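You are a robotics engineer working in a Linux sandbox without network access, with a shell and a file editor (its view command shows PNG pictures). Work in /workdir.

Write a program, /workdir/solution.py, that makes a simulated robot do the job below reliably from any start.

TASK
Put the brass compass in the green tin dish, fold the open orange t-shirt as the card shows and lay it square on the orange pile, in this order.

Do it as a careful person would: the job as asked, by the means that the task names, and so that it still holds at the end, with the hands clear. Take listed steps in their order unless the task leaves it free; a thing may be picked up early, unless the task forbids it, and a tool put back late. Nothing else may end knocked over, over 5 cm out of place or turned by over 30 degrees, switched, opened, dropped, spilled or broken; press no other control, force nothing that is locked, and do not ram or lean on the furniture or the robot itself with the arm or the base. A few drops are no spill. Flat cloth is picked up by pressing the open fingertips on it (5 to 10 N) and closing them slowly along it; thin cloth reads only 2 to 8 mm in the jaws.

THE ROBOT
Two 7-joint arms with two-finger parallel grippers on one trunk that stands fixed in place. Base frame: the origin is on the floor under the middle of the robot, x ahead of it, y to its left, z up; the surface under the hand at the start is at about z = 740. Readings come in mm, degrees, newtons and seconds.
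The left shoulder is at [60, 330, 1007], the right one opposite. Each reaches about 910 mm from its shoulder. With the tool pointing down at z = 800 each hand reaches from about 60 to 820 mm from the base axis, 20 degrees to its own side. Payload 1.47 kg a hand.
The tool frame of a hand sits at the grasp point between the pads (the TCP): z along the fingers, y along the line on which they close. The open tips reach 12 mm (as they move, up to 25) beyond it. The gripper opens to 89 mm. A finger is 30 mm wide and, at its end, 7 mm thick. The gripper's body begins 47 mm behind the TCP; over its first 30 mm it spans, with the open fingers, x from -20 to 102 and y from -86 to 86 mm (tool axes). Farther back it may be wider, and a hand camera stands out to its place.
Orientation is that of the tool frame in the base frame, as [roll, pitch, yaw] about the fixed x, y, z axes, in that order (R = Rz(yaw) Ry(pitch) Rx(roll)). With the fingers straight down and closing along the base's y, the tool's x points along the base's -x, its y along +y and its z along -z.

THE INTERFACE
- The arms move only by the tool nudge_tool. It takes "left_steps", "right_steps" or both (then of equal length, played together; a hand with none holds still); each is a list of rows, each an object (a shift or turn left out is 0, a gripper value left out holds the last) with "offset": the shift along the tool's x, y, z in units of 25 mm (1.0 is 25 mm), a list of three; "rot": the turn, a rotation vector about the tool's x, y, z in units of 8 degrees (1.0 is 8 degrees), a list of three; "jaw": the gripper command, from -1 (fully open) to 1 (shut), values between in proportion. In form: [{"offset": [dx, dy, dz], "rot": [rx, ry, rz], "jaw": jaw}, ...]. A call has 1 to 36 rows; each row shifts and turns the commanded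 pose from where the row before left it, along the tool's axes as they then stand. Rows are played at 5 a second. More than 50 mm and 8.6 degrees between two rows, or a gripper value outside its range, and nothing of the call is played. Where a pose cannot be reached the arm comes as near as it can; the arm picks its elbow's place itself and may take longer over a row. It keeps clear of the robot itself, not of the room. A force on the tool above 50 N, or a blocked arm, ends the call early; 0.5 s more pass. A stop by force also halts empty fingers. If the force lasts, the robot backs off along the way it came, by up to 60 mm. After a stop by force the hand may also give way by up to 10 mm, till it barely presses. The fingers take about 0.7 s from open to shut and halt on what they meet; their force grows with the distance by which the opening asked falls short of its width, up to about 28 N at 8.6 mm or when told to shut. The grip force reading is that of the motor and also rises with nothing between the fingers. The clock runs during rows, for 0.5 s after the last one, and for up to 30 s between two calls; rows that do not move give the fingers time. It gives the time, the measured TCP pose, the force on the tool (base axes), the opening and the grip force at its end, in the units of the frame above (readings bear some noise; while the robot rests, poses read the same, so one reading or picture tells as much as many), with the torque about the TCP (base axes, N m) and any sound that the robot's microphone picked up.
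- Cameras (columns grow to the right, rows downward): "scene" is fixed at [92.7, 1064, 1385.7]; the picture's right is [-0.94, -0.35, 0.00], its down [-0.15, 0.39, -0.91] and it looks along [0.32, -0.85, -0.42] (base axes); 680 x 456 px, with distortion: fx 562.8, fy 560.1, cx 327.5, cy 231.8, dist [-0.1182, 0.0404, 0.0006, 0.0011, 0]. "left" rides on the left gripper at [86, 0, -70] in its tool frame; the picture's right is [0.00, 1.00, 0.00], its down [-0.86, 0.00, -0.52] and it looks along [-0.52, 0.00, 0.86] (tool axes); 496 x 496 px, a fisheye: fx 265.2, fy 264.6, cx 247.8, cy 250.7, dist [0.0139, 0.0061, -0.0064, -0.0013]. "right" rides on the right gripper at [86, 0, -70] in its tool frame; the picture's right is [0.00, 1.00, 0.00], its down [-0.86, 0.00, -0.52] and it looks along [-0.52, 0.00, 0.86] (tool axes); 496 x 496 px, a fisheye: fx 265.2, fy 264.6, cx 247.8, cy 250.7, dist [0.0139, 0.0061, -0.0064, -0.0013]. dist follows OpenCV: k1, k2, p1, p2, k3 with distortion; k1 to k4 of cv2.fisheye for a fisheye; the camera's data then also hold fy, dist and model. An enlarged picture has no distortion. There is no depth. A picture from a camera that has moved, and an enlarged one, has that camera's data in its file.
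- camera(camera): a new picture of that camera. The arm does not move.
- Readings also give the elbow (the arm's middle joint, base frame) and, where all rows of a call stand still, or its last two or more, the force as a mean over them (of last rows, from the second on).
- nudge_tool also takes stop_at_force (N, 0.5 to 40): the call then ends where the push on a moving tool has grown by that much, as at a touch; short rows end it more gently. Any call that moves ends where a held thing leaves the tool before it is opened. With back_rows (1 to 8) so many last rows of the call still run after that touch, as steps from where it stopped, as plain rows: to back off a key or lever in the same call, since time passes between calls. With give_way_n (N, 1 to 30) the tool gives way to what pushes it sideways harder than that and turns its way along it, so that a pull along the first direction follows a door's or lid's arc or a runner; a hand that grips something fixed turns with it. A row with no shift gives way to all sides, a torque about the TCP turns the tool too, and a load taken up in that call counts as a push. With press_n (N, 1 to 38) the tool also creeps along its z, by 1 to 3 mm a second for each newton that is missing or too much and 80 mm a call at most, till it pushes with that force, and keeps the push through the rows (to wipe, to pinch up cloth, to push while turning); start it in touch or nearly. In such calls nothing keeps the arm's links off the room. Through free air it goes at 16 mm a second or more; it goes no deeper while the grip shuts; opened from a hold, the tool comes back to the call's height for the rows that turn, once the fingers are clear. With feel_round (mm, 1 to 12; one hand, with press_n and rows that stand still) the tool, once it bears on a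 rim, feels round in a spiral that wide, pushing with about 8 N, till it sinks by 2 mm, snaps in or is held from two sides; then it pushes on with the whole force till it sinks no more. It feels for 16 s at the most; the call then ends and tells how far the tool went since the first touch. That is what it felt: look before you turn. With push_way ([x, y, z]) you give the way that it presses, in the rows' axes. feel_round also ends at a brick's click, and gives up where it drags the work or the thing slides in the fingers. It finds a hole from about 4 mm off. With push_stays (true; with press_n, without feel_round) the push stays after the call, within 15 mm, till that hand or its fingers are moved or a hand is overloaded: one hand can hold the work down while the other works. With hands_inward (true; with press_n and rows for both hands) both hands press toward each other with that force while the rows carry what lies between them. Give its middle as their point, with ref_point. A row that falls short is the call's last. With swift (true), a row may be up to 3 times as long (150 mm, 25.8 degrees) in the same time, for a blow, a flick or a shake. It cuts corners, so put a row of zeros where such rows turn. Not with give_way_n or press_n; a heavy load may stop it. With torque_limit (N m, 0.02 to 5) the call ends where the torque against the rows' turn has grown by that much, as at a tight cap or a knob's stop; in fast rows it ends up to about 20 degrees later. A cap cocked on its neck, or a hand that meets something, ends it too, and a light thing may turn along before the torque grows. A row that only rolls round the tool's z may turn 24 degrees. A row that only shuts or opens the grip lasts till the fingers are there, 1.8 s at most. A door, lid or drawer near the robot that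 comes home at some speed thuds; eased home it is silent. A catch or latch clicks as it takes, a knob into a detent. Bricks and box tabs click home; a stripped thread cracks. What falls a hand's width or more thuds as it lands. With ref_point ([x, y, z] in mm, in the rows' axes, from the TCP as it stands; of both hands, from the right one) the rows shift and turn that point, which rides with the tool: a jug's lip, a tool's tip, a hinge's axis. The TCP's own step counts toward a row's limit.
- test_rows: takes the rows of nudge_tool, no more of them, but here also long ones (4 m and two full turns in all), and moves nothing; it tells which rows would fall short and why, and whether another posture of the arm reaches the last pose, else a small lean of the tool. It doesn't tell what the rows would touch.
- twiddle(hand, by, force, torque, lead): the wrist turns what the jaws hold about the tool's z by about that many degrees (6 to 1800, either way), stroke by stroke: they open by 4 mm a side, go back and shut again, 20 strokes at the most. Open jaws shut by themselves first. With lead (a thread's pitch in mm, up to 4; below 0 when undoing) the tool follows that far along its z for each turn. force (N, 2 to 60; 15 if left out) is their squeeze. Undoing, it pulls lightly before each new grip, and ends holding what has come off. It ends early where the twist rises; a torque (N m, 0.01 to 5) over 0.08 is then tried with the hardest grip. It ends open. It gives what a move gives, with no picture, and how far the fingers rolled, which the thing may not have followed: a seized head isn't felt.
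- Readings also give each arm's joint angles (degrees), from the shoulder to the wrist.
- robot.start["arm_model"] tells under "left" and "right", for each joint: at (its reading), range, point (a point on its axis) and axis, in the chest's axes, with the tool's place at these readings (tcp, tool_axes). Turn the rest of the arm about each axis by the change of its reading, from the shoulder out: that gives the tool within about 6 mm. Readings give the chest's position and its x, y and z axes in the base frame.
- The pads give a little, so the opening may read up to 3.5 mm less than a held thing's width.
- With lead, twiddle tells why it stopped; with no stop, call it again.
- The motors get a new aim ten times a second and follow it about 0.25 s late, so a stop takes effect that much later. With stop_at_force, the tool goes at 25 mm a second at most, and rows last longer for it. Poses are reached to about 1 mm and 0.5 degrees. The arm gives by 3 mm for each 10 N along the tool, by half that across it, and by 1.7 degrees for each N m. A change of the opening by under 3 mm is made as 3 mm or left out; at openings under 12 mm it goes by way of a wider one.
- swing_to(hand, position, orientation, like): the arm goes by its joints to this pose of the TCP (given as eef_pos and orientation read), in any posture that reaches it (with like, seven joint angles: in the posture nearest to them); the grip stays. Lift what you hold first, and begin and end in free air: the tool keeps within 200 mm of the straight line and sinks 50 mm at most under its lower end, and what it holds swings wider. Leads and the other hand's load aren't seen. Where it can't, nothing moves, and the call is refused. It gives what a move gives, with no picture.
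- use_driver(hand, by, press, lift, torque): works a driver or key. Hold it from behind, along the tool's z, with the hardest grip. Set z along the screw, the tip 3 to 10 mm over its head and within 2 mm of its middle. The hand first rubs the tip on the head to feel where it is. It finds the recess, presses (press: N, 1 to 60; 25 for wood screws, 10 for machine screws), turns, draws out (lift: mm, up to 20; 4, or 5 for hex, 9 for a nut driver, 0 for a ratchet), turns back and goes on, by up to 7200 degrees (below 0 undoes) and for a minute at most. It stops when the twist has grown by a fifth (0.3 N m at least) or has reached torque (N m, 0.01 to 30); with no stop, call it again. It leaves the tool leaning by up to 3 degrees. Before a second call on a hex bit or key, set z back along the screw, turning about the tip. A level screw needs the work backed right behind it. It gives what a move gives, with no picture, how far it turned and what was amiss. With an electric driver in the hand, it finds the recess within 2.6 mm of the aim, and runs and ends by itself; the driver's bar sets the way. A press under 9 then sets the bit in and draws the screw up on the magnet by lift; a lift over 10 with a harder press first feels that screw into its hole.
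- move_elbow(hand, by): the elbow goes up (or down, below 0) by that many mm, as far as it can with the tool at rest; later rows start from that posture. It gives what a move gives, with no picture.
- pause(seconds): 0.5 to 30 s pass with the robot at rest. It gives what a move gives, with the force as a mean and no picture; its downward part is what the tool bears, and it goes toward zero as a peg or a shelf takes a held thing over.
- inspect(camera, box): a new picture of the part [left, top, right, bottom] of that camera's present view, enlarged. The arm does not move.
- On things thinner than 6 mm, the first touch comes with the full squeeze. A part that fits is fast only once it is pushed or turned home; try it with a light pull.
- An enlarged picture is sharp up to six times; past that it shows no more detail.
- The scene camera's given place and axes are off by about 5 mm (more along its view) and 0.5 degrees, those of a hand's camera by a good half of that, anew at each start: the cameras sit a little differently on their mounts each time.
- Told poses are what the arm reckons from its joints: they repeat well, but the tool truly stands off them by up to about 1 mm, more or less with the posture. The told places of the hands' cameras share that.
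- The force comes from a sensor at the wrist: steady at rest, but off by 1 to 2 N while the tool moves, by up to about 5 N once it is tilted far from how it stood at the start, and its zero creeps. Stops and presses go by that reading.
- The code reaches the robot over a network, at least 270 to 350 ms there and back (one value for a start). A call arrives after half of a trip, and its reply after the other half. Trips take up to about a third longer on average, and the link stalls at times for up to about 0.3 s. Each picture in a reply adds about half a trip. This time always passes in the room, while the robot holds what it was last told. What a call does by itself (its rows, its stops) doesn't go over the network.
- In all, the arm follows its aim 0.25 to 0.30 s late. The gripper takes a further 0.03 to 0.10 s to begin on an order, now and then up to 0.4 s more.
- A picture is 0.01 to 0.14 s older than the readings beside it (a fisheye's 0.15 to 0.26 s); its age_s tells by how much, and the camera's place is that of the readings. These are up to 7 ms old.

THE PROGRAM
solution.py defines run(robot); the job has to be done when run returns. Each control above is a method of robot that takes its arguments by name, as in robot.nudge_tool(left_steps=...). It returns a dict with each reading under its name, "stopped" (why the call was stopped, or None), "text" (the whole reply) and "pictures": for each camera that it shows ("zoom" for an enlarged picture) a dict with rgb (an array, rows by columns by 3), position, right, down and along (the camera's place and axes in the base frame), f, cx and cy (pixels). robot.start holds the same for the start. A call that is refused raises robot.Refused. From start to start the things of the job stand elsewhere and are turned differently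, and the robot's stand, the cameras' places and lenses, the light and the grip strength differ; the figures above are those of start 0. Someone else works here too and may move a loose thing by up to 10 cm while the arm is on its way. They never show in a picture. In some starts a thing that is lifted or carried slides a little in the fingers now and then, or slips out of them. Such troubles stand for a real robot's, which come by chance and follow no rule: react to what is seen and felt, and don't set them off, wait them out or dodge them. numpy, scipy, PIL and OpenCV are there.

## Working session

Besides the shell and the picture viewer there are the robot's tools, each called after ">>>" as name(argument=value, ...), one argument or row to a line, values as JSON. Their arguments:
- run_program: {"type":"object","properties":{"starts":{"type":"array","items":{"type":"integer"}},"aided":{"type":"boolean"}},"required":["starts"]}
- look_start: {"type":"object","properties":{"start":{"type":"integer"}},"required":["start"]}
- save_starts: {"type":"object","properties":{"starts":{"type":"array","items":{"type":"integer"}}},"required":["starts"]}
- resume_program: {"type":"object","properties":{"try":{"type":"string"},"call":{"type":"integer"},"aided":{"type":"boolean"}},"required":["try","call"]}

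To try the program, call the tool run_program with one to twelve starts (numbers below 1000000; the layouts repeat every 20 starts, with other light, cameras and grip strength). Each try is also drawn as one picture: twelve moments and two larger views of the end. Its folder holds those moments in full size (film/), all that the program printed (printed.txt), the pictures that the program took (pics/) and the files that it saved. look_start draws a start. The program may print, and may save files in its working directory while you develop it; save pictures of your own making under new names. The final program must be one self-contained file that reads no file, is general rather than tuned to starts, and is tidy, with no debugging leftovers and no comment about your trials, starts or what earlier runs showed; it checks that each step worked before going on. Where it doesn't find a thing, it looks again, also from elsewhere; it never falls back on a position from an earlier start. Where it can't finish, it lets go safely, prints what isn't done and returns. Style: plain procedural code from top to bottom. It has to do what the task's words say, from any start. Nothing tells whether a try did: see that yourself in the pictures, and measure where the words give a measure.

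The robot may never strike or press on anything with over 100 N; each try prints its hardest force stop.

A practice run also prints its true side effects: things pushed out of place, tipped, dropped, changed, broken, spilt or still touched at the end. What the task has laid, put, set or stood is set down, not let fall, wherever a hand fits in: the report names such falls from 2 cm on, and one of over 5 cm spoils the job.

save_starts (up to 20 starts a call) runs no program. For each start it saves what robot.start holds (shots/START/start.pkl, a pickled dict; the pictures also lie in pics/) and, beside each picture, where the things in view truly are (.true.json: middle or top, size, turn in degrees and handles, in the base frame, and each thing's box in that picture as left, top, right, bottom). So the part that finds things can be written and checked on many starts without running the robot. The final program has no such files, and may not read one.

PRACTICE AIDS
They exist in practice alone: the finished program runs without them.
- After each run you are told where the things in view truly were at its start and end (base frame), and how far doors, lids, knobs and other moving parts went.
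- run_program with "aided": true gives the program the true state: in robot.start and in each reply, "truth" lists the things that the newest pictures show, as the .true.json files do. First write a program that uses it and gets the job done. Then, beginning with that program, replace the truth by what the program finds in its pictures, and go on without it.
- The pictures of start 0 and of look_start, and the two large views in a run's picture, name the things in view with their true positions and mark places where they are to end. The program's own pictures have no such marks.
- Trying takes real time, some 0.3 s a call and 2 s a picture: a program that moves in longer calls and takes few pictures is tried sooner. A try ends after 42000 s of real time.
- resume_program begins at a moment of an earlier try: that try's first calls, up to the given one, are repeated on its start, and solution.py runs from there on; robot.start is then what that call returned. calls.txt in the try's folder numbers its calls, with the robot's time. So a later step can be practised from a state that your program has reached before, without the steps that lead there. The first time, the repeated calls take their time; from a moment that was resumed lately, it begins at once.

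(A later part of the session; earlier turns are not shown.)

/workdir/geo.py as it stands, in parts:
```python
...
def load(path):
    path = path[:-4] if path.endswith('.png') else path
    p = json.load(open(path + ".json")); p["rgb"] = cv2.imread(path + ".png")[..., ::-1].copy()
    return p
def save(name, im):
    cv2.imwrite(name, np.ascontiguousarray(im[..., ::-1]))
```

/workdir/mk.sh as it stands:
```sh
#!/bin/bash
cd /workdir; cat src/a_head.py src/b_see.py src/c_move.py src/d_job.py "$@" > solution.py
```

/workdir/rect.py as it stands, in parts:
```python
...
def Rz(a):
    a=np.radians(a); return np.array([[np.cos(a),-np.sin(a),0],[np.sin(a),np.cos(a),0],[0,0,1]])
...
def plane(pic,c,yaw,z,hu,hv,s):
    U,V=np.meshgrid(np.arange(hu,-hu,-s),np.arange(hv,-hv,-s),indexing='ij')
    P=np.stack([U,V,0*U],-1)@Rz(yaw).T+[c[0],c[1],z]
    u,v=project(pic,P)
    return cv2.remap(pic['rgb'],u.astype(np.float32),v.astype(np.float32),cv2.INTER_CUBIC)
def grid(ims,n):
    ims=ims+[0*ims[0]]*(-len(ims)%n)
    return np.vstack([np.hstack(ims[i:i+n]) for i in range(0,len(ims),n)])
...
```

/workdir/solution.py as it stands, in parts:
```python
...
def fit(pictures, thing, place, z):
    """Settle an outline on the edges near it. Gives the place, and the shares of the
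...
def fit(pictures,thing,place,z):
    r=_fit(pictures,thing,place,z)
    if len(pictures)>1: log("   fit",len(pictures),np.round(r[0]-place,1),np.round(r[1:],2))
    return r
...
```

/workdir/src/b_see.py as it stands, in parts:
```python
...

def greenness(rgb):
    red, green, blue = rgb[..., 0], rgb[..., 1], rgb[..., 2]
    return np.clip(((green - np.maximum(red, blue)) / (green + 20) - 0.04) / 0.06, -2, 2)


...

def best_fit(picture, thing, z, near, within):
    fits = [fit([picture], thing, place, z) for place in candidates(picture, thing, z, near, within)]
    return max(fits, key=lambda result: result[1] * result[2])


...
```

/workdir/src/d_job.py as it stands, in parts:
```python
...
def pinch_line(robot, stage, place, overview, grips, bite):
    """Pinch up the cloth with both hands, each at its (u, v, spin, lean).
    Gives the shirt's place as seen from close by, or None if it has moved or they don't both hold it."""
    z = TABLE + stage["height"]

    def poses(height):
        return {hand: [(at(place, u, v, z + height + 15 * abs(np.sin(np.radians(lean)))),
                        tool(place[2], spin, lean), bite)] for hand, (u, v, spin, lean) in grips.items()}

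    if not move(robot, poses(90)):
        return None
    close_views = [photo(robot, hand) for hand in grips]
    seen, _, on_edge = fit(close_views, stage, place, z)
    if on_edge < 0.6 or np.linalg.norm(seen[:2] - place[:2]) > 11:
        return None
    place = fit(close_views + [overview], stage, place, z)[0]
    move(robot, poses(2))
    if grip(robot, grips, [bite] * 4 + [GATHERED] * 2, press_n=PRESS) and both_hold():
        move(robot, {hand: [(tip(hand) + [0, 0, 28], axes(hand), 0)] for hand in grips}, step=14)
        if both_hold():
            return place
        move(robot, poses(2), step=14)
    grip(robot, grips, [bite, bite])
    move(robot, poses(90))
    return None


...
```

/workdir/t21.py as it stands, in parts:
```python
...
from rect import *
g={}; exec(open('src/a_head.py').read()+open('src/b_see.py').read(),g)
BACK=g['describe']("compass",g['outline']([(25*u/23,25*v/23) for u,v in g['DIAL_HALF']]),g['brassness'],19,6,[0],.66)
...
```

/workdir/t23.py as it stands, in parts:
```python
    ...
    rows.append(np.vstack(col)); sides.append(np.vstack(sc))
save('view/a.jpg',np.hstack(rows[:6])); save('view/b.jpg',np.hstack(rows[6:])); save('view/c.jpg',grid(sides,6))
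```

View /workdir/view/a.jpg

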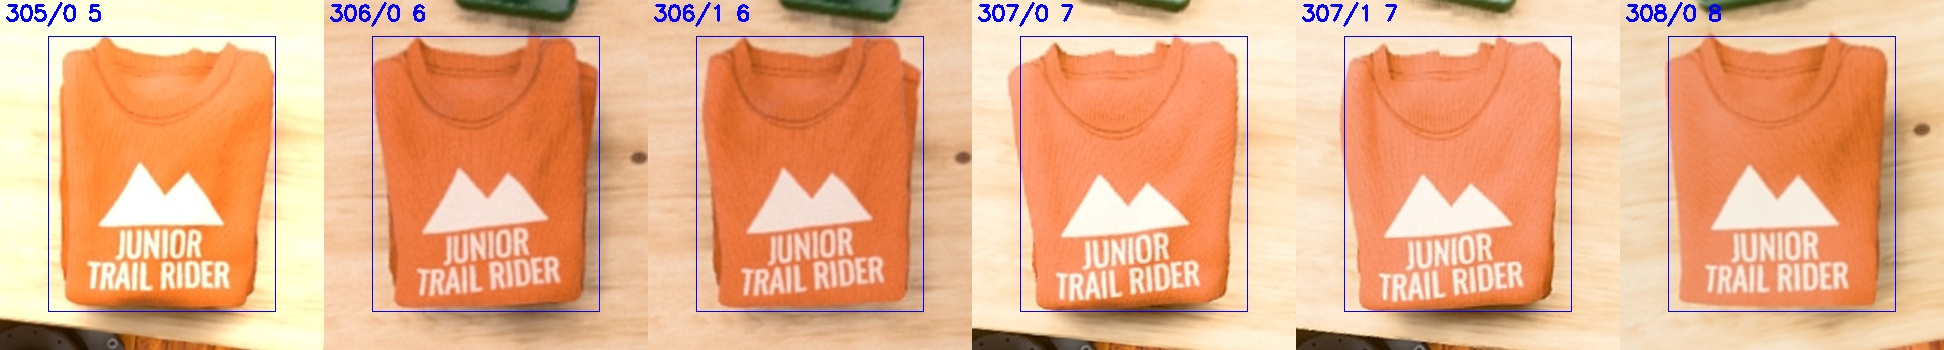

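```bash
cd /workdir && python - <<'E'
p='src/d_job.py'; s=open(p).read()
old='''    if on_edge < 0.6 or np.linalg.norm(seen[:2] - place[:2]) > 11:
        return None
    place = fit(close_views + [overview], stage, place, z)[0]
'''
new='''    if on_edge < 0.6:
        return None
    unmoved = np.linalg.norm(seen[:2] - place[:2]) < 10
    place = fit(close_views + [overview], stage, place, z)[0] if unmoved else seen
'''
assert old in s; s=s.replace(old,new)
s=s.replace("or None if it has moved or they don't both hold it.","or None if it isn't there or they don't both hold it.")
open(p,'w').write(s)
E
./mk.sh && python -m py_compile solution.py && (python -m pyflakes solution.py 2>/dev/null; true) && awk 'length>120' solution.py | wc -l && wc -l solution.py && sed -n '/^def lay_line/,$p' solution.py && grep -nE "open\(|log\(|pickle|truth|start [0-9]" solution.py; cp solution.py old/solution_042.py; rm -rf old/src_042; cp -r src old/src_042
```

```text
0
823 solution.py
def lay_line(pile):
    """The line along which the hands lay the shirt: the pile's middle line, trimmed a little."""
    return pile - [0, 0, 2]


def fold_onto_pile(robot, strip, overview, pile, pile_top):
    """Lift the strip by its middle, so that the hem hangs behind the collar, and lay it on the pile.
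    Gives the pile's place, or None if the hands got no hold of the strip."""
    take_stance(robot, "left", "across")
    grips = {hand: (u, v, spin, 0) for hand, (u, v, spin) in CROSS_GRIPS.items()}
    strip = pinch_line(robot, STRIP, strip, overview, grips, CROSS_BITE)
    if strip is None:
        return None
    taut = {hand: own(strip, tip(hand))[1] + 2 * SIDES[hand] for hand in grips}

    def carry(place, points, step, opening=0):
        """Take the fold through these (u, height over the pile) of a place."""
        paths = {hand: [] for hand in grips}
        for u, z in points:
            tips = [(hand, at(place, u, v, pile_top + z)) for hand, v in taut.items()]
            lean = lean_to_reach(tips, place[2])
            for hand, point in tips:
                paths[hand].append((point, tool(place[2], CROSS_GRIPS[hand][2], lean), opening))
        if not move(robot, paths, step=step):
            raise Unfinished("the hands were held up with the t-shirt")
        if opening == 0 and not both_hold():
            raise Unfinished("the t-shirt slipped from the fingers")

    # The hanging ends meet the pile at its collar end, and the fold is drawn on to the other end.
    hang = FOLD_U - CROSS_BITE / 2 + 7
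    start, end, low = 169, -86, 18
    carry(strip, [(FOLD_U, hang + 15)], 20)
    for _ in range(3):
        carry(lay_line(pile), [(start, hang + 15), (start, hang)], 22)
        seen = locate(photo(robot, "right"), PILE, pile, 125)
        if seen is None or np.linalg.norm(seen[:2] - pile[:2]) < 15:
            break
        pile = seen
    line = lay_line(pile)
    carry(line, [(start - 90, hang - 45), (end + 20, low + 16), (end, low)], 18)
    carry(line, [(end, low)] * 3 + [(end - 35, low + 4)], 10, opening=24)
    carry(line, [(end - 35, low + 55), (0, 180)], 40, opening=24)
    return pile


def fold_and_stack(robot, pile, dish, pile_top):
    for _ in range(3):
        strip, overview = fold_sides(robot, pile, dish)
        take_stance(robot, "right", "across")
        pile = find(robot, "right", PILE, at(pile, -60, 86, 0), pile, 125)
        laid_on = fold_onto_pile(robot, strip, overview, pile, pile_top)
        rise(robot, SIDES, TABLE + 190, WIDE)
        take_stance(robot, "left", "down")
        if laid_on is not None:
            take_stance(robot, "right", "down")
            return laid_on
    raise Unfinished("the t-shirt could not be picked up by its middle")


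def look_at_stack(robot, pile, pile_top):
    """How far the laid shirt reaches beyond the pile's far, near, left and right side, and its print's middle."""
    z = pile_top + 14
    for picture in views(robot, "right", pile, TABLE + 300):
        sides = overhangs(picture, pile, z)
        if min(len(side) for side in sides) >= 8:
            return sides, print_middle(picture, pile, (-110, 20), z)
    raise Unfinished("the folded t-shirt's edges were not seen on the pile")


def pat_shoulders_in(robot, pile, pile_top):
    """Push both shoulders in, just above the pile, with the backs of the open hands' inner fingers."""
    def through(*points):
        return {hand: [(at(pile, 79, side * (v + WIDE / 2 + 7), pile_top + z), tool(pile[2]), WIDE)
                       for v, z in points] for hand, side in SIDES.items()}

    if move(robot, through((130, 110), (130, -4))):
        move(robot, through((PAT_V, -4), (PAT_V, -4), (115, -4)), step=8)
    rise(robot, SIDES, pile_top + 110, WIDE)
    take_stance(robot, "left", "down")


def square_up(robot, pile, pile_top):
    """Pat the laid shirt in if it has spread, and measure it against the pile."""
    sides, middle = look_at_stack(robot, pile, pile_top)
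    if max(np.percentile(side, 90) for side in sides[2:]) > 4:
        pat_shoulders_in(robot, pile, pile_top)
        sides, middle = look_at_stack(robot, pile, pile_top)
    off = max(np.abs(np.percentile(side, (50, 90))).max() for side in sides)
    out = max(np.percentile(side, 90) - np.median(side) for side in sides)
    if off > 25:
        raise Unfinished(f"an edge of the folded t-shirt is {off:.0f} mm off the pile's")
    if out > 15:
        raise Unfinished(f"part of the folded t-shirt sticks out by {out:.0f} mm")
    if middle is None or abs(middle[1]) > 25:
        raise Unfinished("the folded t-shirt's front does not lie square on top")


# ---------------------------------------------------------------- the job

def check_camera(robot, hand):
    """Find how a hand's camera sits off its given place, from two opposite views of the open shirt:
    along its view by the shirt's size, and sideways by half of what the views disagree."""
    pictures = []
    for stance in ("looking back", "looking ahead"):
        take_stance(robot, hand, stance)
        pictures.append(photo(robot, hand))
    ahead = np.mean([camera_error(picture, OPEN_SHIRT, *HEM_AREA) for picture in pictures])
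    error = ahead * np.array(pictures[-1]["along"])
    places = [locate(moved_ahead(picture, ahead), OPEN_SHIRT, *HEM_AREA) for picture in pictures]
    if all(place is not None for place in places):
        disagreement = at(places[0], FOLD_U, 0, 0) - at(places[1], FOLD_U, 0, 0)
        if np.linalg.norm(disagreement) < 25:
            error += disagreement / 2
    camera_errors[hand] = axes(hand).T @ error


def let_go(robot):
    """Set down whatever the hands hold, and lift them clear."""
    holding = [hand for hand in SIDES if 1 < gap(hand) < 55 and readings[hand + "_gripper_force"] > 2]
    if holding:
        touch_down(robot, holding, TABLE + 5, 0)
        grip(robot, holding, [max(map(gap, holding)) + 15] * 2)
    for hand in SIDES:
        rise(robot, [hand], TABLE + 190, max(gap(hand), 20))


def run(robot):
    readings.update(robot.start)
    compass_job, shirt_job = "put the compass in the dish", "fold the t-shirt and lay it square on the pile"
    left_to_do = [compass_job, shirt_job]
    try:
        check_camera(robot, "left")
        check_camera(robot, "right")
        take_stance(robot, "right", "down")
        take_stance(robot, "left", "down")
        pile, dish = put_compass_in_dish(robot)
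        left_to_do = [shirt_job]
        pile, pile_top = feel_pile_top(robot, pile)
        pile = fold_and_stack(robot, pile, dish, pile_top)
        square_up(robot, pile, pile_top)
        left_to_do = [compass_job]
        _, dish, compass, _ = look_at_right_side(robot, pile)
        if not lies_in_dish(compass, dish):
            raise Unfinished("it no longer lies there")
        print("Done: the compass is in the dish and the folded t-shirt lies on the pile.")
    except (Unfinished, robot.Refused) as trouble:
        print(f"Not done: {'; '.join(left_to_do)} ({trouble}).")
        let_go(robot)
```

>>> run_program(
  starts=[1060,1061,1062,1063,1064,1065,1066,1067,1068,1069,1070,1071],
)

```text
start 1060: the program ran to its end; ended at 205 s after 92 calls; force stops 0; side effects: none; picture: runs/042_start1060/film.png
truly, at the start (base frame, mm): brass compass middle [410.0, -119.0, 791.0], turned -60.0 degrees; compass dish top [671.0, -208.0, 744.0], turned -109.0 degrees; orange t-shirt middle [503.0, 269.0, 742.0], its own corners (two of the hem, then the upper outer ends) [[253.0, 406.0, 742.0], [293.0, 76.0, 742.0], [647.0, 32.0, 743.0], [587.0, 533.0, 743.0]], the middle of its top edge [704.0, 293.0, 742.0], 100% lying open; folded orange t-shirt middle [415.0, -124.0, 771.0], turned -84.0 degrees; folded orange t-shirt middle [427.0, -115.0, 750.0], turned -86.0 degrees; green tin dish middle [671.0, -208.0, 750.0], turned -109.0 degrees
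truly, at the end (base frame, mm): brass compass middle [671.0, -206.0, 753.0], turned -79.0 degrees; compass dish top [671.0, -208.0, 744.0], turned -109.0 degrees; orange t-shirt middle [408.0, -122.0, 796.0], its own corners (two of the hem, then the upper outer ends) [[513.0, -99.0, 793.0], [515.0, -149.0, 789.0], [457.0, -127.0, 814.0], [454.0, -83.0, 792.0]], the middle of its top edge [511.0, -106.0, 792.0], 26% lying open; folded orange t-shirt middle [415.0, -124.0, 771.0], turned -84.0 degrees; folded orange t-shirt middle [427.0, -115.0, 750.0], turned -86.0 degrees; green tin dish middle [671.0, -208.0, 750.0], turned -109.0 degrees
Done: the compass is in the dish and the folded t-shirt lies on the pile.

start 1061: the program ran to its end; ended at 185 s after 84 calls; force stops 0; side effects: none; picture: runs/042_start1061/film.png
truly, at the start (base frame, mm): brass compass middle [354.0, -209.0, 791.0], turned -58.0 degrees; compass dish top [596.0, -239.0, 744.0], turned -113.0 degrees; orange t-shirt middle [471.0, 166.0, 742.0], its own corners (two of the hem, then the upper outer ends) [[221.0, 303.0, 742.0], [262.0, -28.0, 742.0], [616.0, -71.0, 743.0], [554.0, 430.0, 743.0]], the middle of its top edge [672.0, 191.0, 742.0], 100% lying open; folded orange t-shirt middle [359.0, -213.0, 771.0], turned -82.0 degrees; folded orange t-shirt middle [371.0, -202.0, 750.0], turned -84.0 degrees; green tin dish middle [596.0, -239.0, 750.0], turned -113.0 degrees; folding card middle [785.0, -140.0, 873.0], turned -92.0 degrees
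truly, at the end (base frame, mm): brass compass middle [598.0, -239.0, 753.0], turned -81.0 degrees; compass dish top [596.0, -239.0, 744.0], turned -113.0 degrees; orange t-shirt middle [352.0, -214.0, 795.0], its own corners (two of the hem, then the upper outer ends) [[453.0, -187.0, 794.0], [463.0, -219.0, 787.0], [403.0, -177.0, 796.0], [382.0, -219.0, 800.0]], the middle of its top edge [458.0, -199.0, 795.0], 24% lying open; folded orange t-shirt middle [359.0, -213.0, 771.0], turned -82.0 degrees; folded orange t-shirt middle [371.0, -203.0, 750.0], turned -84.0 degrees; green tin dish middle [596.0, -239.0, 750.0], turned -113.0 degrees; folding card middle [785.0, -140.0, 873.0], turned -92.0 degrees
Done: the compass is in the dish and the folded t-shirt lies on the pile.

start 1062: the program ran to its end; ended at 195 s after 84 calls; force stops 0; side effects: none; picture: runs/042_start1062/film.png
truly, at the start (base frame, mm): brass compass middle [425.0, -266.0, 791.0], turned -44.0 degrees; compass dish top [649.0, -274.0, 744.0], turned -80.0 degrees; orange t-shirt middle [512.0, 180.0, 742.0], its own corners (two of the hem, then the upper outer ends) [[262.0, 317.0, 742.0], [303.0, -14.0, 742.0], [657.0, -56.0, 743.0], [595.0, 444.0, 743.0]], the middle of its top edge [713.0, 205.0, 742.0], 100% lying open; folded orange t-shirt middle [431.0, -269.0, 771.0], turned -68.0 degrees; folded orange t-shirt middle [439.0, -261.0, 750.0], turned -70.0 degrees; green tin dish middle [649.0, -274.0, 750.0], turned -80.0 degrees; folding card middle [823.0, -177.0, 873.0], turned -90.0 degrees
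truly, at the end (base frame, mm): brass compass middle [650.0, -272.0, 753.0], turned -33.0 degrees; compass dish top [649.0, -274.0, 744.0], turned -80.0 degrees; orange t-shirt middle [423.0, -266.0, 796.0], its own corners (two of the hem, then the upper outer ends) [[513.0, -214.0, 796.0], [542.0, -265.0, 790.0], [446.0, -206.0, 798.0], [464.0, -276.0, 794.0]], the middle of its top edge [521.0, -223.0, 797.0], 26% lying open; folded orange t-shirt middle [431.0, -269.0, 771.0], turned -68.0 degrees; folded orange t-shirt middle [439.0, -261.0, 750.0], turned -70.0 degrees; green tin dish middle [649.0, -274.0, 750.0], turned -80.0 degrees
Done: the compass is in the dish and the folded t-shirt lies on the pile.

start 1063: the program ran to its end; ended at 222 s after 104 calls; force stops 0; side effects: none; picture: runs/042_start1063/film.png
truly, at the start (base frame, mm): brass compass middle [445.0, -240.0, 791.0], turned -65.0 degrees; compass dish top [684.0, -304.0, 744.0], turned -92.0 degrees; orange t-shirt middle [553.0, 149.0, 742.0], its own corners (two of the hem, then the upper outer ends) [[304.0, 287.0, 742.0], [343.0, -43.0, 742.0], [696.0, -88.0, 743.0], [637.0, 413.0, 743.0]], the middle of its top edge [754.0, 173.0, 742.0], 100% lying open; folded orange t-shirt middle [450.0, -244.0, 771.0], turned -88.0 degrees; folded orange t-shirt middle [460.0, -240.0, 750.0], turned -91.0 degrees; green tin dish middle [684.0, -304.0, 750.0], turned -92.0 degrees
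truly, at the end (base frame, mm): brass compass middle [685.0, -305.0, 753.0], turned -68.0 degrees; compass dish top [684.0, -304.0, 744.0], turned -92.0 degrees; orange t-shirt middle [446.0, -242.0, 794.0], its own corners (two of the hem, then the upper outer ends) [[546.0, -212.0, 791.0], [553.0, -287.0, 790.0], [492.0, -207.0, 790.0], [490.0, -289.0, 796.0]], the middle of its top edge [551.0, -238.0, 788.0], 27% lying open; folded orange t-shirt middle [450.0, -244.0, 771.0], turned -88.0 degrees; folded orange t-shirt middle [460.0, -240.0, 750.0], turned -91.0 degrees
Not done: put the compass in the dish (the dish was not found).

start 1064: the program ran to its end; ended at 202 s after 90 calls; force stops 0; side effects: none; picture: runs/042_start1064/film.png
truly, at the start (base frame, mm): brass compass middle [378.0, -116.0, 791.0], turned -68.0 degrees; compass dish top [597.0, -225.0, 744.0], turned -96.0 degrees; orange t-shirt middle [455.0, 203.0, 742.0], its own corners (two of the hem, then the upper outer ends) [[206.0, 342.0, 742.0], [244.0, 12.0, 742.0], [597.0, -35.0, 743.0], [541.0, 466.0, 743.0]], the middle of its top edge [657.0, 226.0, 742.0], 100% lying open; folded orange t-shirt middle [383.0, -121.0, 771.0], turned -92.0 degrees; folded orange t-shirt middle [393.0, -119.0, 750.0], turned -94.0 degrees; green tin dish middle [597.0, -225.0, 750.0], turned -96.0 degrees; folding card middle [785.0, -139.0, 873.0], turned -95.0 degrees
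truly, at the end (base frame, mm): brass compass middle [595.0, -225.0, 753.0], turned -73.0 degrees; compass dish top [597.0, -225.0, 744.0], turned -96.0 degrees; orange t-shirt middle [377.0, -118.0, 795.0], its own corners (two of the hem, then the upper outer ends) [[480.0, -105.0, 791.0], [483.0, -167.0, 787.0], [430.0, -89.0, 790.0], [409.0, -129.0, 792.0]], the middle of its top edge [485.0, -119.0, 788.0], 26% lying open; folded orange t-shirt middle [383.0, -121.0, 771.0], turned -92.0 degrees; folded orange t-shirt middle [393.0, -119.0, 750.0], turned -94.0 degrees; green tin dish middle [597.0, -225.0, 750.0], turned -96.0 degrees; folding card middle [785.0, -139.0, 873.0], turned -95.0 degrees
Done: the compass is in the dish and the folded t-shirt lies on the pile.

start 1065: the program ran to its end; ended at 210 s after 90 calls; force stops 0; side effects: none; picture: runs/042_start1065/film.png
truly, at the start (base frame, mm): brass compass middle [394.0, -259.0, 791.0], turned -59.0 degrees; compass dish top [669.0, -198.0, 744.0], turned -97.0 degrees; orange t-shirt middle [521.0, 166.0, 742.0], its own corners (two of the hem, then the upper outer ends) [[271.0, 303.0, 742.0], [312.0, -28.0, 742.0], [666.0, -71.0, 743.0], [604.0, 431.0, 743.0]], the middle of its top edge [722.0, 191.0, 742.0], 100% lying open; folded orange t-shirt middle [399.0, -263.0, 771.0], turned -83.0 degrees; folded orange t-shirt middle [411.0, -254.0, 750.0], turned -86.0 degrees; green tin dish middle [669.0, -198.0, 750.0], turned -97.0 degrees
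truly, at the end (base frame, mm): brass compass middle [670.0, -196.0, 753.0], turned -65.0 degrees; compass dish top [669.0, -198.0, 744.0], turned -97.0 degrees; orange t-shirt middle [388.0, -262.0, 795.0], its own corners (two of the hem, then the upper outer ends) [[494.0, -237.0, 795.0], [500.0, -276.0, 791.0], [427.0, -220.0, 798.0], [431.0, -275.0, 794.0]], the middle of its top edge [490.0, -249.0, 794.0], 25% lying open; folded orange t-shirt middle [399.0, -263.0, 771.0], turned -83.0 degrees; folded orange t-shirt middle [411.0, -254.0, 750.0], turned -86.0 degrees; green tin dish middle [669.0, -198.0, 750.0], turned -97.0 degrees
Done: the compass is in the dish and the folded t-shirt lies on the pile.

start 1066: the program ran to its end; ended at 184 s after 84 calls; force stops 0; side effects: none; picture: runs/042_start1066/film.png
truly, at the start (base frame, mm): brass compass middle [380.0, -146.0, 791.0], turned -69.0 degrees; compass dish top [597.0, -192.0, 744.0], turned -101.0 degrees; orange t-shirt middle [471.0, 216.0, 742.0], its own corners (two of the hem, then the upper outer ends) [[221.0, 353.0, 742.0], [262.0, 22.0, 742.0], [616.0, -21.0, 743.0], [554.0, 480.0, 743.0]], the middle of its top edge [672.0, 240.0, 742.0], 100% lying open; folded orange t-shirt middle [384.0, -151.0, 771.0], turned -93.0 degrees; folded orange t-shirt middle [394.0, -150.0, 750.0], turned -95.0 degrees; green tin dish middle [597.0, -192.0, 750.0], turned -101.0 degrees; folding card middle [771.0, -163.0, 873.0], turned -90.0 degrees
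truly, at the end (base frame, mm): brass compass middle [597.0, -193.0, 753.0], turned -80.0 degrees; compass dish top [597.0, -192.0, 744.0], turned -101.0 degrees; orange t-shirt middle [378.0, -148.0, 795.0], its own corners (two of the hem, then the upper outer ends) [[485.0, -134.0, 791.0], [483.0, -188.0, 790.0], [426.0, -154.0, 797.0], [402.0, -123.0, 799.0]], the middle of its top edge [486.0, -149.0, 789.0], 25% lying open; folded orange t-shirt middle [384.0, -151.0, 771.0], turned -93.0 degrees; folded orange t-shirt middle [394.0, -150.0, 750.0], turned -95.0 degrees; green tin dish middle [597.0, -192.0, 750.0], turned -101.0 degrees; folding card middle [771.0, -163.0, 873.0], turned -90.0 degrees
Done: the compass is in the dish and the folded t-shirt lies on the pile.

start 1067: the program ran to its end; ended at 193 s after 84 calls; force stops 0; side effects: none; picture: runs/042_start1067/film.png
truly, at the start (base frame, mm): brass compass middle [398.0, -258.0, 791.0], turned -60.0 degrees; compass dish top [628.0, -244.0, 744.0], turned -96.0 degrees; orange t-shirt middle [521.0, 166.0, 742.0], its own corners (two of the hem, then the upper outer ends) [[271.0, 303.0, 742.0], [312.0, -28.0, 742.0], [666.0, -71.0, 743.0], [604.0, 431.0, 743.0]], the middle of its top edge [722.0, 191.0, 742.0], 100% lying open; folded orange t-shirt middle [403.0, -262.0, 771.0], turned -84.0 degrees; folded orange t-shirt middle [415.0, -254.0, 750.0], turned -86.0 degrees; green tin dish middle [628.0, -244.0, 750.0], turned -96.0 degrees
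truly, at the end (base frame, mm): brass compass middle [631.0, -246.0, 753.0], turned -66.0 degrees; compass dish top [628.0, -244.0, 744.0], turned -96.0 degrees; orange t-shirt middle [396.0, -262.0, 795.0], its own corners (two of the hem, then the upper outer ends) [[496.0, -230.0, 792.0], [505.0, -273.0, 793.0], [432.0, -223.0, 790.0], [429.0, -275.0, 794.0]], the middle of its top edge [505.0, -249.0, 793.0], 25% lying open; folded orange t-shirt middle [403.0, -262.0, 771.0], turned -84.0 degrees; folded orange t-shirt middle [415.0, -254.0, 750.0], turned -86.0 degrees; green tin dish middle [628.0, -244.0, 750.0], turned -96.0 degrees
Done: the compass is in the dish and the folded t-shirt lies on the pile.

start 1068: the program ran to its end; ended at 193 s after 84 calls; force stops 0; side effects: none; picture: runs/042_start1068/film.png
truly, at the start (base frame, mm): brass compass middle [420.0, -151.0, 791.0], turned -76.0 degrees; compass dish top [650.0, -165.0, 744.0], turned -89.0 degrees; orange t-shirt middle [521.0, 216.0, 742.0], its own corners (two of the hem, then the upper outer ends) [[271.0, 353.0, 742.0], [312.0, 22.0, 742.0], [666.0, -21.0, 743.0], [604.0, 481.0, 743.0]], the middle of its top edge [722.0, 241.0, 742.0], 100% lying open; green tin dish middle [650.0, -165.0, 750.0], turned -89.0 degrees; folded orange t-shirt middle [424.0, -157.0, 771.0], turned -100.0 degrees; folding card middle [822.0, -98.0, 873.0], turned -90.0 degrees; folded orange t-shirt middle [433.0, -159.0, 750.0], turned -102.0 degrees
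truly, at the end (base frame, mm): brass compass middle [650.0, -167.0, 753.0], turned -76.0 degrees; compass dish top [650.0, -165.0, 744.0], turned -89.0 degrees; orange t-shirt middle [422.0, -153.0, 794.0], its own corners (two of the hem, then the upper outer ends) [[528.0, -151.0, 791.0], [519.0, -197.0, 792.0], [470.0, -187.0, 791.0], [490.0, -143.0, 791.0]], the middle of its top edge [524.0, -180.0, 790.0], 26% lying open; folded orange t-shirt middle [424.0, -157.0, 771.0], turned -100.0 degrees; folded orange t-shirt middle [433.0, -159.0, 750.0], turned -102.0 degrees; green tin dish middle [650.0, -165.0, 750.0], turned -89.0 degrees
Done: the compass is in the dish and the folded t-shirt lies on the pile.

start 1069: the program ran to its end; ended at 187 s after 84 calls; force stops 0; side effects: none; picture: runs/042_start1069/film.png
truly, at the start (base frame, mm): brass compass middle [380.0, -172.0, 791.0], turned -67.0 degrees; compass dish top [598.0, -186.0, 744.0], turned -85.0 degrees; orange t-shirt middle [471.0, 216.0, 742.0], its own corners (two of the hem, then the upper outer ends) [[221.0, 353.0, 742.0], [262.0, 22.0, 742.0], [616.0, -21.0, 743.0], [554.0, 480.0, 743.0]], the middle of its top edge [672.0, 241.0, 742.0], 100% lying open; folded orange t-shirt middle [385.0, -177.0, 771.0], turned -91.0 degrees; folded orange t-shirt middle [395.0, -175.0, 750.0], turned -93.0 degrees; green tin dish middle [598.0, -186.0, 750.0], turned -85.0 degrees; folding card middle [779.0, -138.0, 873.0], turned -91.0 degrees
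truly, at the end (base frame, mm): brass compass middle [594.0, -186.0, 753.0], turned -62.0 degrees; compass dish top [598.0, -186.0, 744.0], turned -85.0 degrees; orange t-shirt middle [374.0, -173.0, 795.0], its own corners (two of the hem, then the upper outer ends) [[476.0, -164.0, 797.0], [479.0, -199.0, 790.0], [419.0, -153.0, 790.0], [411.0, -185.0, 796.0]], the middle of its top edge [486.0, -171.0, 798.0], 25% lying open; folded orange t-shirt middle [385.0, -177.0, 771.0], turned -91.0 degrees; folded orange t-shirt middle [395.0, -175.0, 750.0], turned -93.0 degrees; green tin dish middle [598.0, -186.0, 750.0], turned -85.0 degrees; folding card middle [779.0, -138.0, 873.0], turned -91.0 degrees
Done: the compass is in the dish and the folded t-shirt lies on the pile.

start 1070: the program ran to its end; ended at 202 s after 90 calls; force stops 0; side effects: none; picture: runs/042_start1070/film.png
truly, at the start (base frame, mm): brass compass middle [366.0, -224.0, 791.0], turned -50.0 degrees; compass dish top [595.0, -183.0, 744.0], turned -100.0 degrees; orange t-shirt middle [455.0, 223.0, 742.0], its own corners (two of the hem, then the upper outer ends) [[204.0, 359.0, 742.0], [246.0, 29.0, 742.0], [601.0, -13.0, 743.0], [537.0, 488.0, 743.0]], the middle of its top edge [656.0, 248.0, 742.0], 100% lying open; folded orange t-shirt middle [371.0, -227.0, 771.0], turned -74.0 degrees; folded orange t-shirt middle [381.0, -216.0, 750.0], turned -77.0 degrees; green tin dish middle [595.0, -183.0, 750.0], turned -100.0 degrees; folding card middle [784.0, -115.0, 873.0], turned -89.0 degrees
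truly, at the end (base frame, mm): brass compass middle [597.0, -183.0, 753.0], turned -59.0 degrees; compass dish top [595.0, -183.0, 744.0], turned -100.0 degrees; orange t-shirt middle [363.0, -229.0, 794.0], its own corners (two of the hem, then the upper outer ends) [[453.0, -170.0, 791.0], [475.0, -231.0, 794.0], [395.0, -169.0, 795.0], [410.0, -252.0, 794.0]], the middle of its top edge [468.0, -200.0, 788.0], 27% lying open; folded orange t-shirt middle [371.0, -227.0, 771.0], turned -74.0 degrees; folded orange t-shirt middle [381.0, -215.0, 750.0], turned -77.0 degrees; green tin dish middle [595.0, -183.0, 750.0], turned -100.0 degrees; folding card middle [784.0, -115.0, 873.0], turned -89.0 degrees
Done: the compass is in the dish and the folded t-shirt lies on the pile.

start 1071: the program ran to its end; ended at 189 s after 84 calls; force stops 0; side effects: none; picture: runs/042_start1071/film.png
truly, at the start (base frame, mm): brass compass middle [405.0, -257.0, 791.0], turned -62.0 degrees; compass dish top [631.0, -222.0, 744.0], turned -78.0 degrees; orange t-shirt middle [521.0, 216.0, 742.0], its own corners (two of the hem, then the upper outer ends) [[271.0, 353.0, 742.0], [312.0, 22.0, 742.0], [666.0, -21.0, 743.0], [604.0, 481.0, 743.0]], the middle of its top edge [722.0, 241.0, 742.0], 100% lying open; folded orange t-shirt middle [410.0, -261.0, 771.0], turned -86.0 degrees; folded orange t-shirt middle [422.0, -255.0, 750.0], turned -89.0 degrees; green tin dish middle [631.0, -222.0, 750.0], turned -78.0 degrees
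truly, at the end (base frame, mm): brass compass middle [631.0, -224.0, 753.0], turned -50.0 degrees; compass dish top [631.0, -222.0, 744.0], turned -78.0 degrees; orange t-shirt middle [404.0, -260.0, 794.0], its own corners (two of the hem, then the upper outer ends) [[507.0, -232.0, 791.0], [510.0, -284.0, 791.0], [433.0, -212.0, 802.0], [441.0, -273.0, 792.0]], the middle of its top edge [514.0, -251.0, 790.0], 26% lying open; folded orange t-shirt middle [410.0, -261.0, 771.0], turned -86.0 degrees; folded orange t-shirt middle [422.0, -255.0, 750.0], turned -89.0 degrees; green tin dish middle [631.0, -222.0, 750.0], turned -78.0 degrees
Done: the compass is in the dish and the folded t-shirt lies on the pile.
```

```bash
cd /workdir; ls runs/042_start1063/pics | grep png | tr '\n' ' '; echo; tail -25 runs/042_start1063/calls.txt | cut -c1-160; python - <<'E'
from rect import *
fs=sorted(glob.glob('runs/042_start1063/pics/*_right.png'))
ims=[]
for f in fs[3:5]+fs[-6:]:
    im=cv2.imread(f)[...,::-1].copy(); cv2.putText(im,f[-13:-4],(5,25),0,.8,(0,0,255),2); ims.append(im)
save('view/c.jpg',grid(ims,4))
E
```

```text
000_left.png 000_right.png 000_scene.png 002_left.png 005_left.png 008_right.png 010_right.png 016_right.png 018_right.png 021_right.png 028_left.png 036_right.png 039_right.png 045_right.png 049_left.png 052_left.png 053_right.png 067_left.png 069_left.png 070_right.png 082_left.png 086_right.png 090_left.png 091_right.png 100_right.png 111_right.png 118_right.png 121_right.png 123_right.png 125_right.png 127_right.png 129_right.png 
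80 175.1 s nudge_tool
81 177.3 s nudge_tool
82 179.0 s nudge_tool
83 186.2 s swing_to
84 192.1 s swing_to
85 193.6 s nudge_tool
86 193.8 s camera
87 198.0 s nudge_tool
88 201.6 s nudge_tool
89 203.0 s nudge_tool
90 205.1 s swing_to
91 207.3 s nudge_tool
92 207.6 s camera
93 209.2 s nudge_tool
94 209.4 s camera
95 212.0 s nudge_tool
96 212.3 s camera
97 214.3 s nudge_tool
98 214.6 s camera
99 216.7 s nudge_tool
100 217.0 s camera
101 219.5 s nudge_tool
102 219.8 s camera
103 221.1 s nudge_tool
104 222.2 s nudge_tool
```

View /workdir/view/c.jpg

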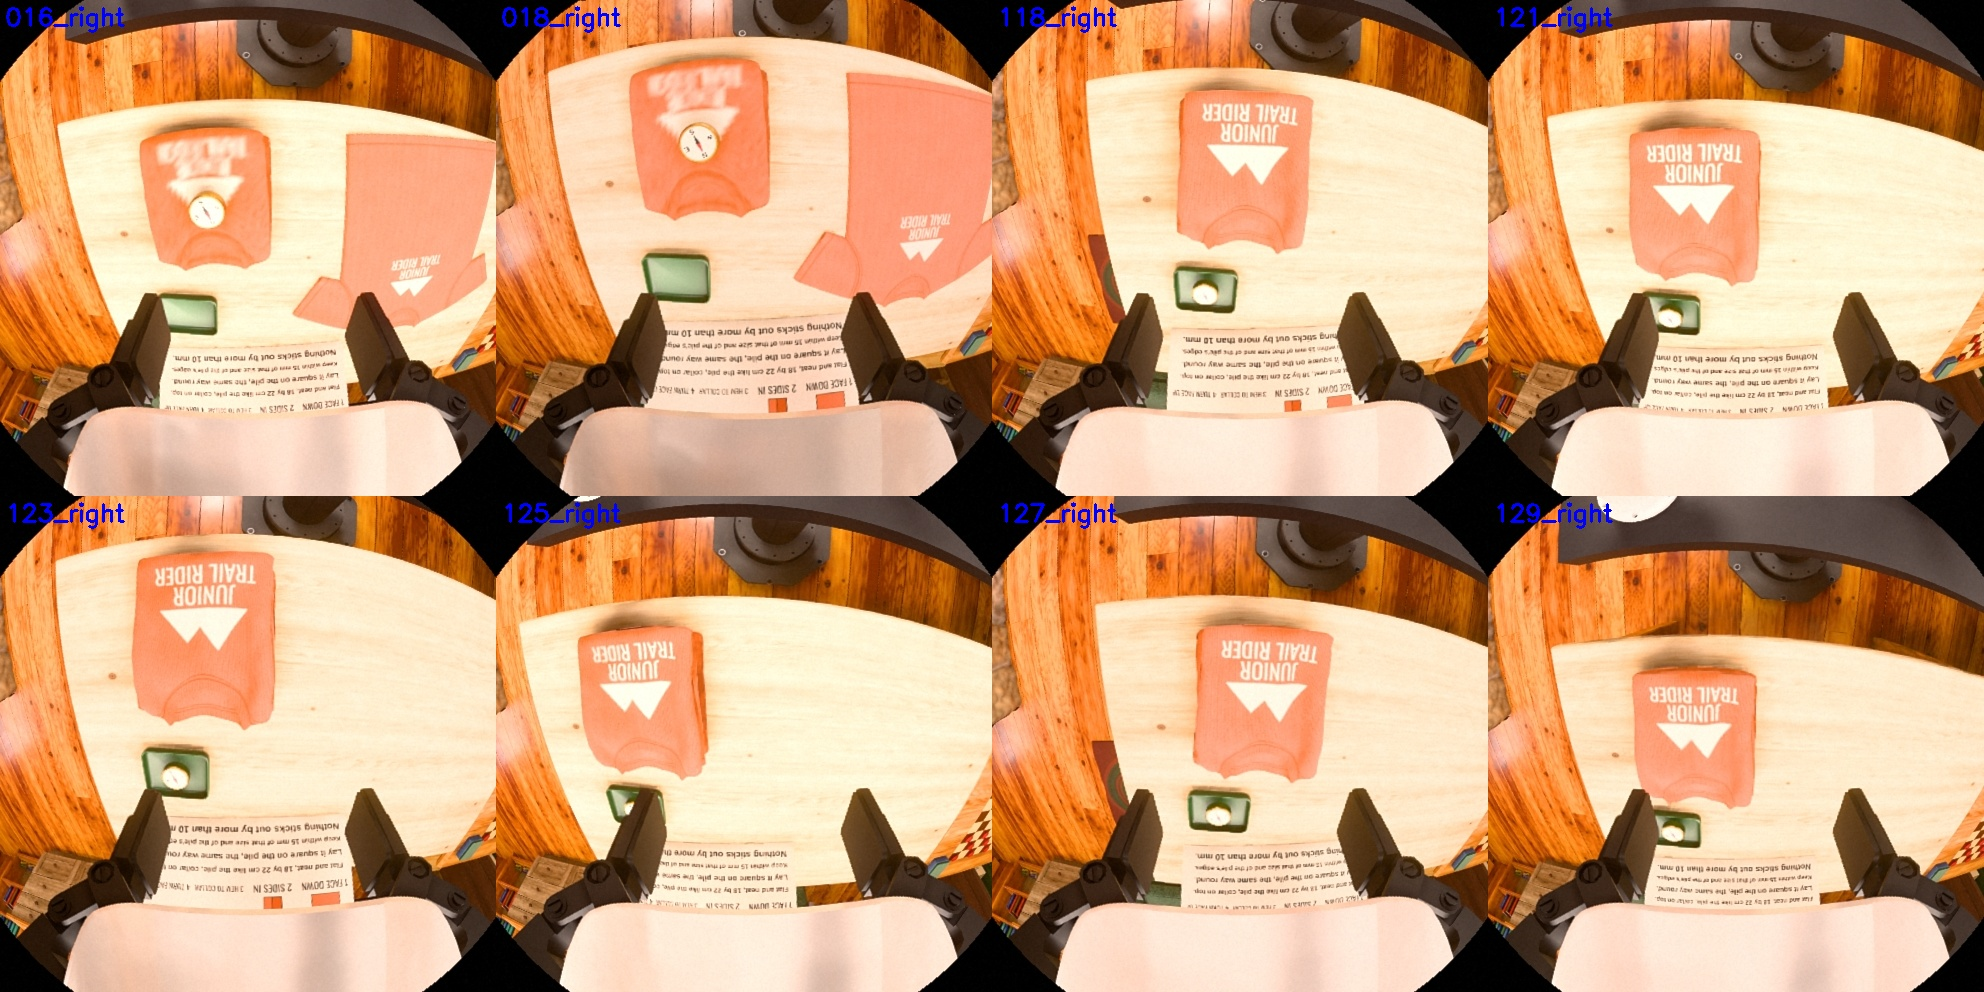

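```bash
cd /workdir && cat > t30.py <<'E'
import sys,warnings; warnings.simplefilter('ignore')
from rect import *
g={}; exec(open('src/a_head.py').read()+open('src/b_see.py').read(),g)
d='runs/042_start1063'; ims=[]
for n in (16,18,36,39,121,123,127,129):
    p=load(d+'/pics/%03d_right.png'%n)
    r=g['best_fit'](p,g['DISH'],754,(550,-180),330); t=g['fit']([p],g['DISH'],(684,-304,-2),754); print(n,np.round(r[0]),np.round(r[1:],2),'| at truth',np.round(t[0]),np.round(t[1:],2))
    im=plane(p,(684,-304),-2,754,90,100,.7); tn=g['greenness'](im.astype(np.float32))
    ims.append(np.vstack([im,np.repeat(((tn+2)*63).astype(np.uint8)[...,None],3,2)]))
    if n==123: print(im[128,40:75:2].tolist())
save('view/c.jpg',np.hstack(ims[:6]))
E
python t30.py
```

```text
16 [ 693. -291.  -91.] [1.   0.67] | at truth [ 682. -301.   -3.] [1.   0.59]
18 [ 684. -298.   -4.] [1.   0.78] | at truth [ 684. -298.   -4.] [1.   0.79]
36 [ 692. -290.  -90.] [1.   0.66] | at truth [ 681. -301.   -5.] [1.   0.44]
39 [ 684. -298.   -3.] [1.   0.73] | at truth [ 684. -298.   -3.] [1.   0.73]
121 [ 650. -288.  -96.] [1.   0.42] | at truth [ 684. -300.   -3.] [1.  0.4]
123 [ 686. -298.   -2.] [1.   0.67] | at truth [ 686. -298.   -2.] [1.   0.67]
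[[255, 226, 183], [255, 227, 183], [255, 229, 183], [255, 234, 185], [218, 204, 151], [174, 172, 116], [143, 152, 96], [124, 138, 83], [100, 112, 60], [117, 128, 80], [142, 151, 106], [158, 164, 123], [166, 171, 129], [168, 172, 131], [172, 176, 135], [173, 178, 137], [173, 178, 139], [174, 180, 141]]
127 [ 684. -298.   -2.] [1.  0.6] | at truth [ 684. -298.   -2.] [1.  0.6]
129 [ 694. -291.  -91.] [1.   0.41] | at truth [ 684. -300.   -2.] [1.   0.38]
```

View /workdir/view/c.jpg

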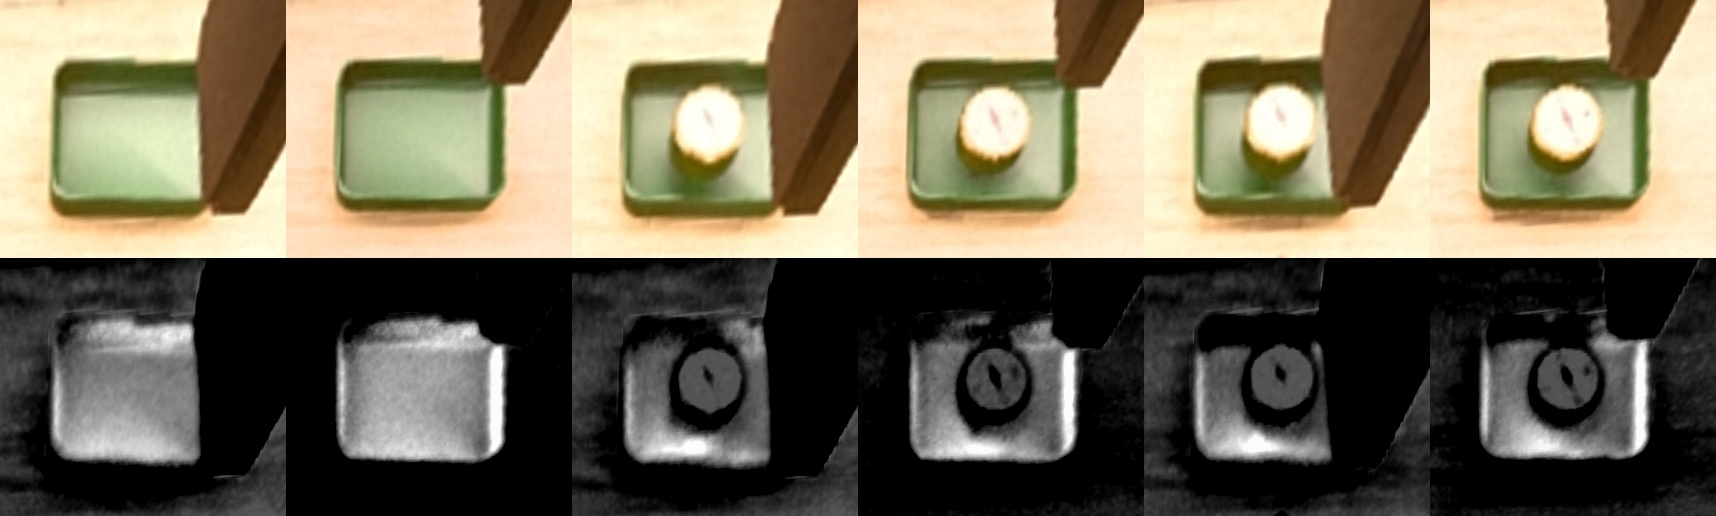

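```bash
cd /workdir && nproc && cat > t31.py <<'E'
# collect dish views from all runs
import sys,warnings,pickle; warnings.simplefilter('ignore')
from rect import *
D=[]
for d in sorted(glob.glob('runs/0[1-9]*_start*')):
    b=int(d[5:8])
    if b<13 or b in (23,24,25,26) or 29<=b<=38: continue
    try: k=int(d.split('start')[1])
    except ValueError: continue
    T=json.load(open(f'shots/{k%20}/pics/000_scene.true.json'))['things']; t=[x for x in T if x['name']=='green tin dish']
    if not t:
        for c in ('right','left'):
            t=t or [x for x in json.load(open(f'shots/{k%20}/pics/000_{c}.true.json'))['things'] if x['name']=='green tin dish']
    t=t[0]
    for f in sorted(glob.glob(d+'/pics/*_right.png')+glob.glob(d+'/pics/*_left.png')):
        if '/000_' in f: continue
        j=json.load(open(f[:-4]+'.json')); P=np.array(j['position']); A=np.array(j['along'])
        if A[0]<0.4: continue
        if 'right' in f and abs(P[2]-1115)<8 and P[1]<-80: D.append((f,'R',t['centre'][:2],t['yaw']+90))
        if 'left' in f and np.linalg.norm(P-[364,110,1135])<12: D.append((f,'L',t['centre'][:2],t['yaw']+90))
pickle.dump(D,open('view/dishset.pkl','wb')); print(len(D),sum(x[1]=='L' for x in D),len({x[0].split('/')[1] for x in D}))
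E
python t31.py
cat > t32.py <<'E'
import sys,warnings,pickle,os; os.environ['OMP_NUM_THREADS']='1'; warnings.simplefilter('ignore')
from rect import *
from multiprocessing import Pool
cv2.setNumThreads(1)
g={}; exec(open('src/a_head.py').read()+open('src/b_see.py').read(),g)
old=g['greenness']
def level(rgb): return np.percentile(rgb[100:300,100:400,0],80)
def t1(rgb):
    r,gr=rgb[...,0]+1,rgb[...,1]; T=level(rgb)
    return np.clip(np.maximum(old(rgb),np.minimum((gr/r-.72)/.06,(.6-r/T)/.12)),-2,2)
def t2(rgb):
    r,gr=rgb[...,0]+1,rgb[...,1]; T=level(rgb)
    return np.clip(np.minimum((gr/r-.74)/.06,(.7-r/T)/.12),-2,2)
def t3(rgb):
    r,gr,b=rgb[...,0],rgb[...,1],rgb[...,2]
    return np.clip(((gr-.7*r-.3*b)/(gr+20)-.08)/.06,-2,2)
def t4(rgb):
    r,gr,b=rgb[...,0],rgb[...,1],rgb[...,2]
    return np.clip((gr-.7*r-.3*b)/(gr+20)/.06+(110-r)/80,-2,2)
def t5(rgb):
    r,gr,b=rgb[...,0],rgb[...,1],rgb[...,2]
    return np.clip(((gr-.7*r-.3*b)/(gr+20)-.04)/.06+(110-r)/100,-2,2)
TONES=dict(old=old,t1=t1,t2=t2,t3=t3,t4=t4,t5=t5)
names=sys.argv[1].split(','); full=len(sys.argv)>2
def one(x):
    f,c,xy,yaw=x; p=load(f); out=[]
    for n in names:
        D={**g['DISH'],'tone':TONES[n]}
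        r=g['best_fit'](p,D,754,*(((550,-180),330) if c=='R' else (xy,130))) if full else g['fit']([p],D,(*xy,yaw),754)
        out.append([*((r[0][:2]-xy)@Rz(yaw)[:2,:2]),(r[0][2]-yaw+90)%180-90,r[1],r[2]])
    return out
if __name__=='__main__':
    D=pickle.load(open('view/dishset.pkl','rb')); R=np.array(Pool().map(one,D,8)); pickle.dump((D,names,R),open('view/dishres.pkl','wb'))
    for c in 'RL':
        m=np.array([x[1]==c for x in D])
        for i,n in enumerate(names):
            r=R[m,i]; e=np.hypot(r[:,0],r[:,1]); ok=(r[:,4]>.68)&(r[:,3]>.7)
            print(c,n,'n',m.sum(),'found %.3f'%ok.mean(),'on_edge pct1,5,25,50',np.percentile(r[:,4],(1,5,25,50)).round(2),'bias',r[ok,:2].mean(0).round(1),'sd',r[ok,:2].std(0).round(1),'max err',e[ok].max().round(0),'>14:',(e[ok]>14).sum(),'yaw>15:',(abs(r[ok,2])>15).sum())
E
time python t32.py old,t1,t2,t3,t4,t5
```

```text
2
781 181 189
R old n 600 found 0.980 on_edge pct1,5,25,50 [0.56 0.76 0.97 1.  ] bias [-0.4 -1.2] sd [3.3 2.6] max err 11.0 >14: 0 yaw>15: 0
R t1 n 600 found 0.978 on_edge pct1,5,25,50 [0.67 0.71 0.76 0.78] bias [ 0.1 -1.2] sd [3.4 2.6] max err 10.0 >14: 0 yaw>15: 0
R t2 n 600 found 0.980 on_edge pct1,5,25,50 [0.66 0.7  0.73 0.76] bias [ 0.6 -1.2] sd [3.6 2.6] max err 13.0 >14: 0 yaw>15: 0
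R t3 n 600 found 0.995 on_edge pct1,5,25,50 [0.76 0.78 1.   1.  ] bias [-0.8 -1.3] sd [3.6 2.6] max err 11.0 >14: 0 yaw>15: 0
R t4 n 600 found 0.993 on_edge pct1,5,25,50 [0.71 0.71 0.76 0.79] bias [ 0.3 -1.3] sd [3.3 2.6] max err 10.0 >14: 0 yaw>15: 0
R t5 n 600 found 0.993 on_edge pct1,5,25,50 [0.71 0.73 0.78 0.99] bias [-0.1 -1.3] sd [3.4 2.6] max err 11.0 >14: 0 yaw>15: 0
L old n 181 found 0.906 on_edge pct1,5,25,50 [0.57 0.63 0.76 0.78] bias [-0.8  0. ] sd [3.7 3.8] max err 14.0 >14: 0 yaw>15: 0
L t1 n 181 found 0.702 on_edge pct1,5,25,50 [0.56 0.58 0.66 0.76] bias [-4.8  3.3] sd [4.1 3.9] max err 18.0 >14: 5 yaw>15: 0
L t2 n 181 found 0.541 on_edge pct1,5,25,50 [0.53 0.57 0.62 0.71] bias [-5.   4.3] sd [4.2 3.7] max err 19.0 >14: 5 yaw>15: 0
L t3 n 181 found 0.917 on_edge pct1,5,25,50 [0.56 0.67 0.73 0.79] bias [-2.5  1.6] sd [3.7 3.8] max err 16.0 >14: 2 yaw>15: 0
L t4 n 181 found 0.707 on_edge pct1,5,25,50 [0.55 0.57 0.67 0.73] bias [-4.   3.4] sd [4.1 3.8] max err 18.0 >14: 3 yaw>15: 0
L t5 n 181 found 0.801 on_edge pct1,5,25,50 [0.55 0.58 0.7  0.74] bias [-3.4  2.7] sd [3.9 3.8] max err 17.0 >14: 2 yaw>15: 0
real	1m5.672s
user	1m37.093s
sys	0m30.101s
```

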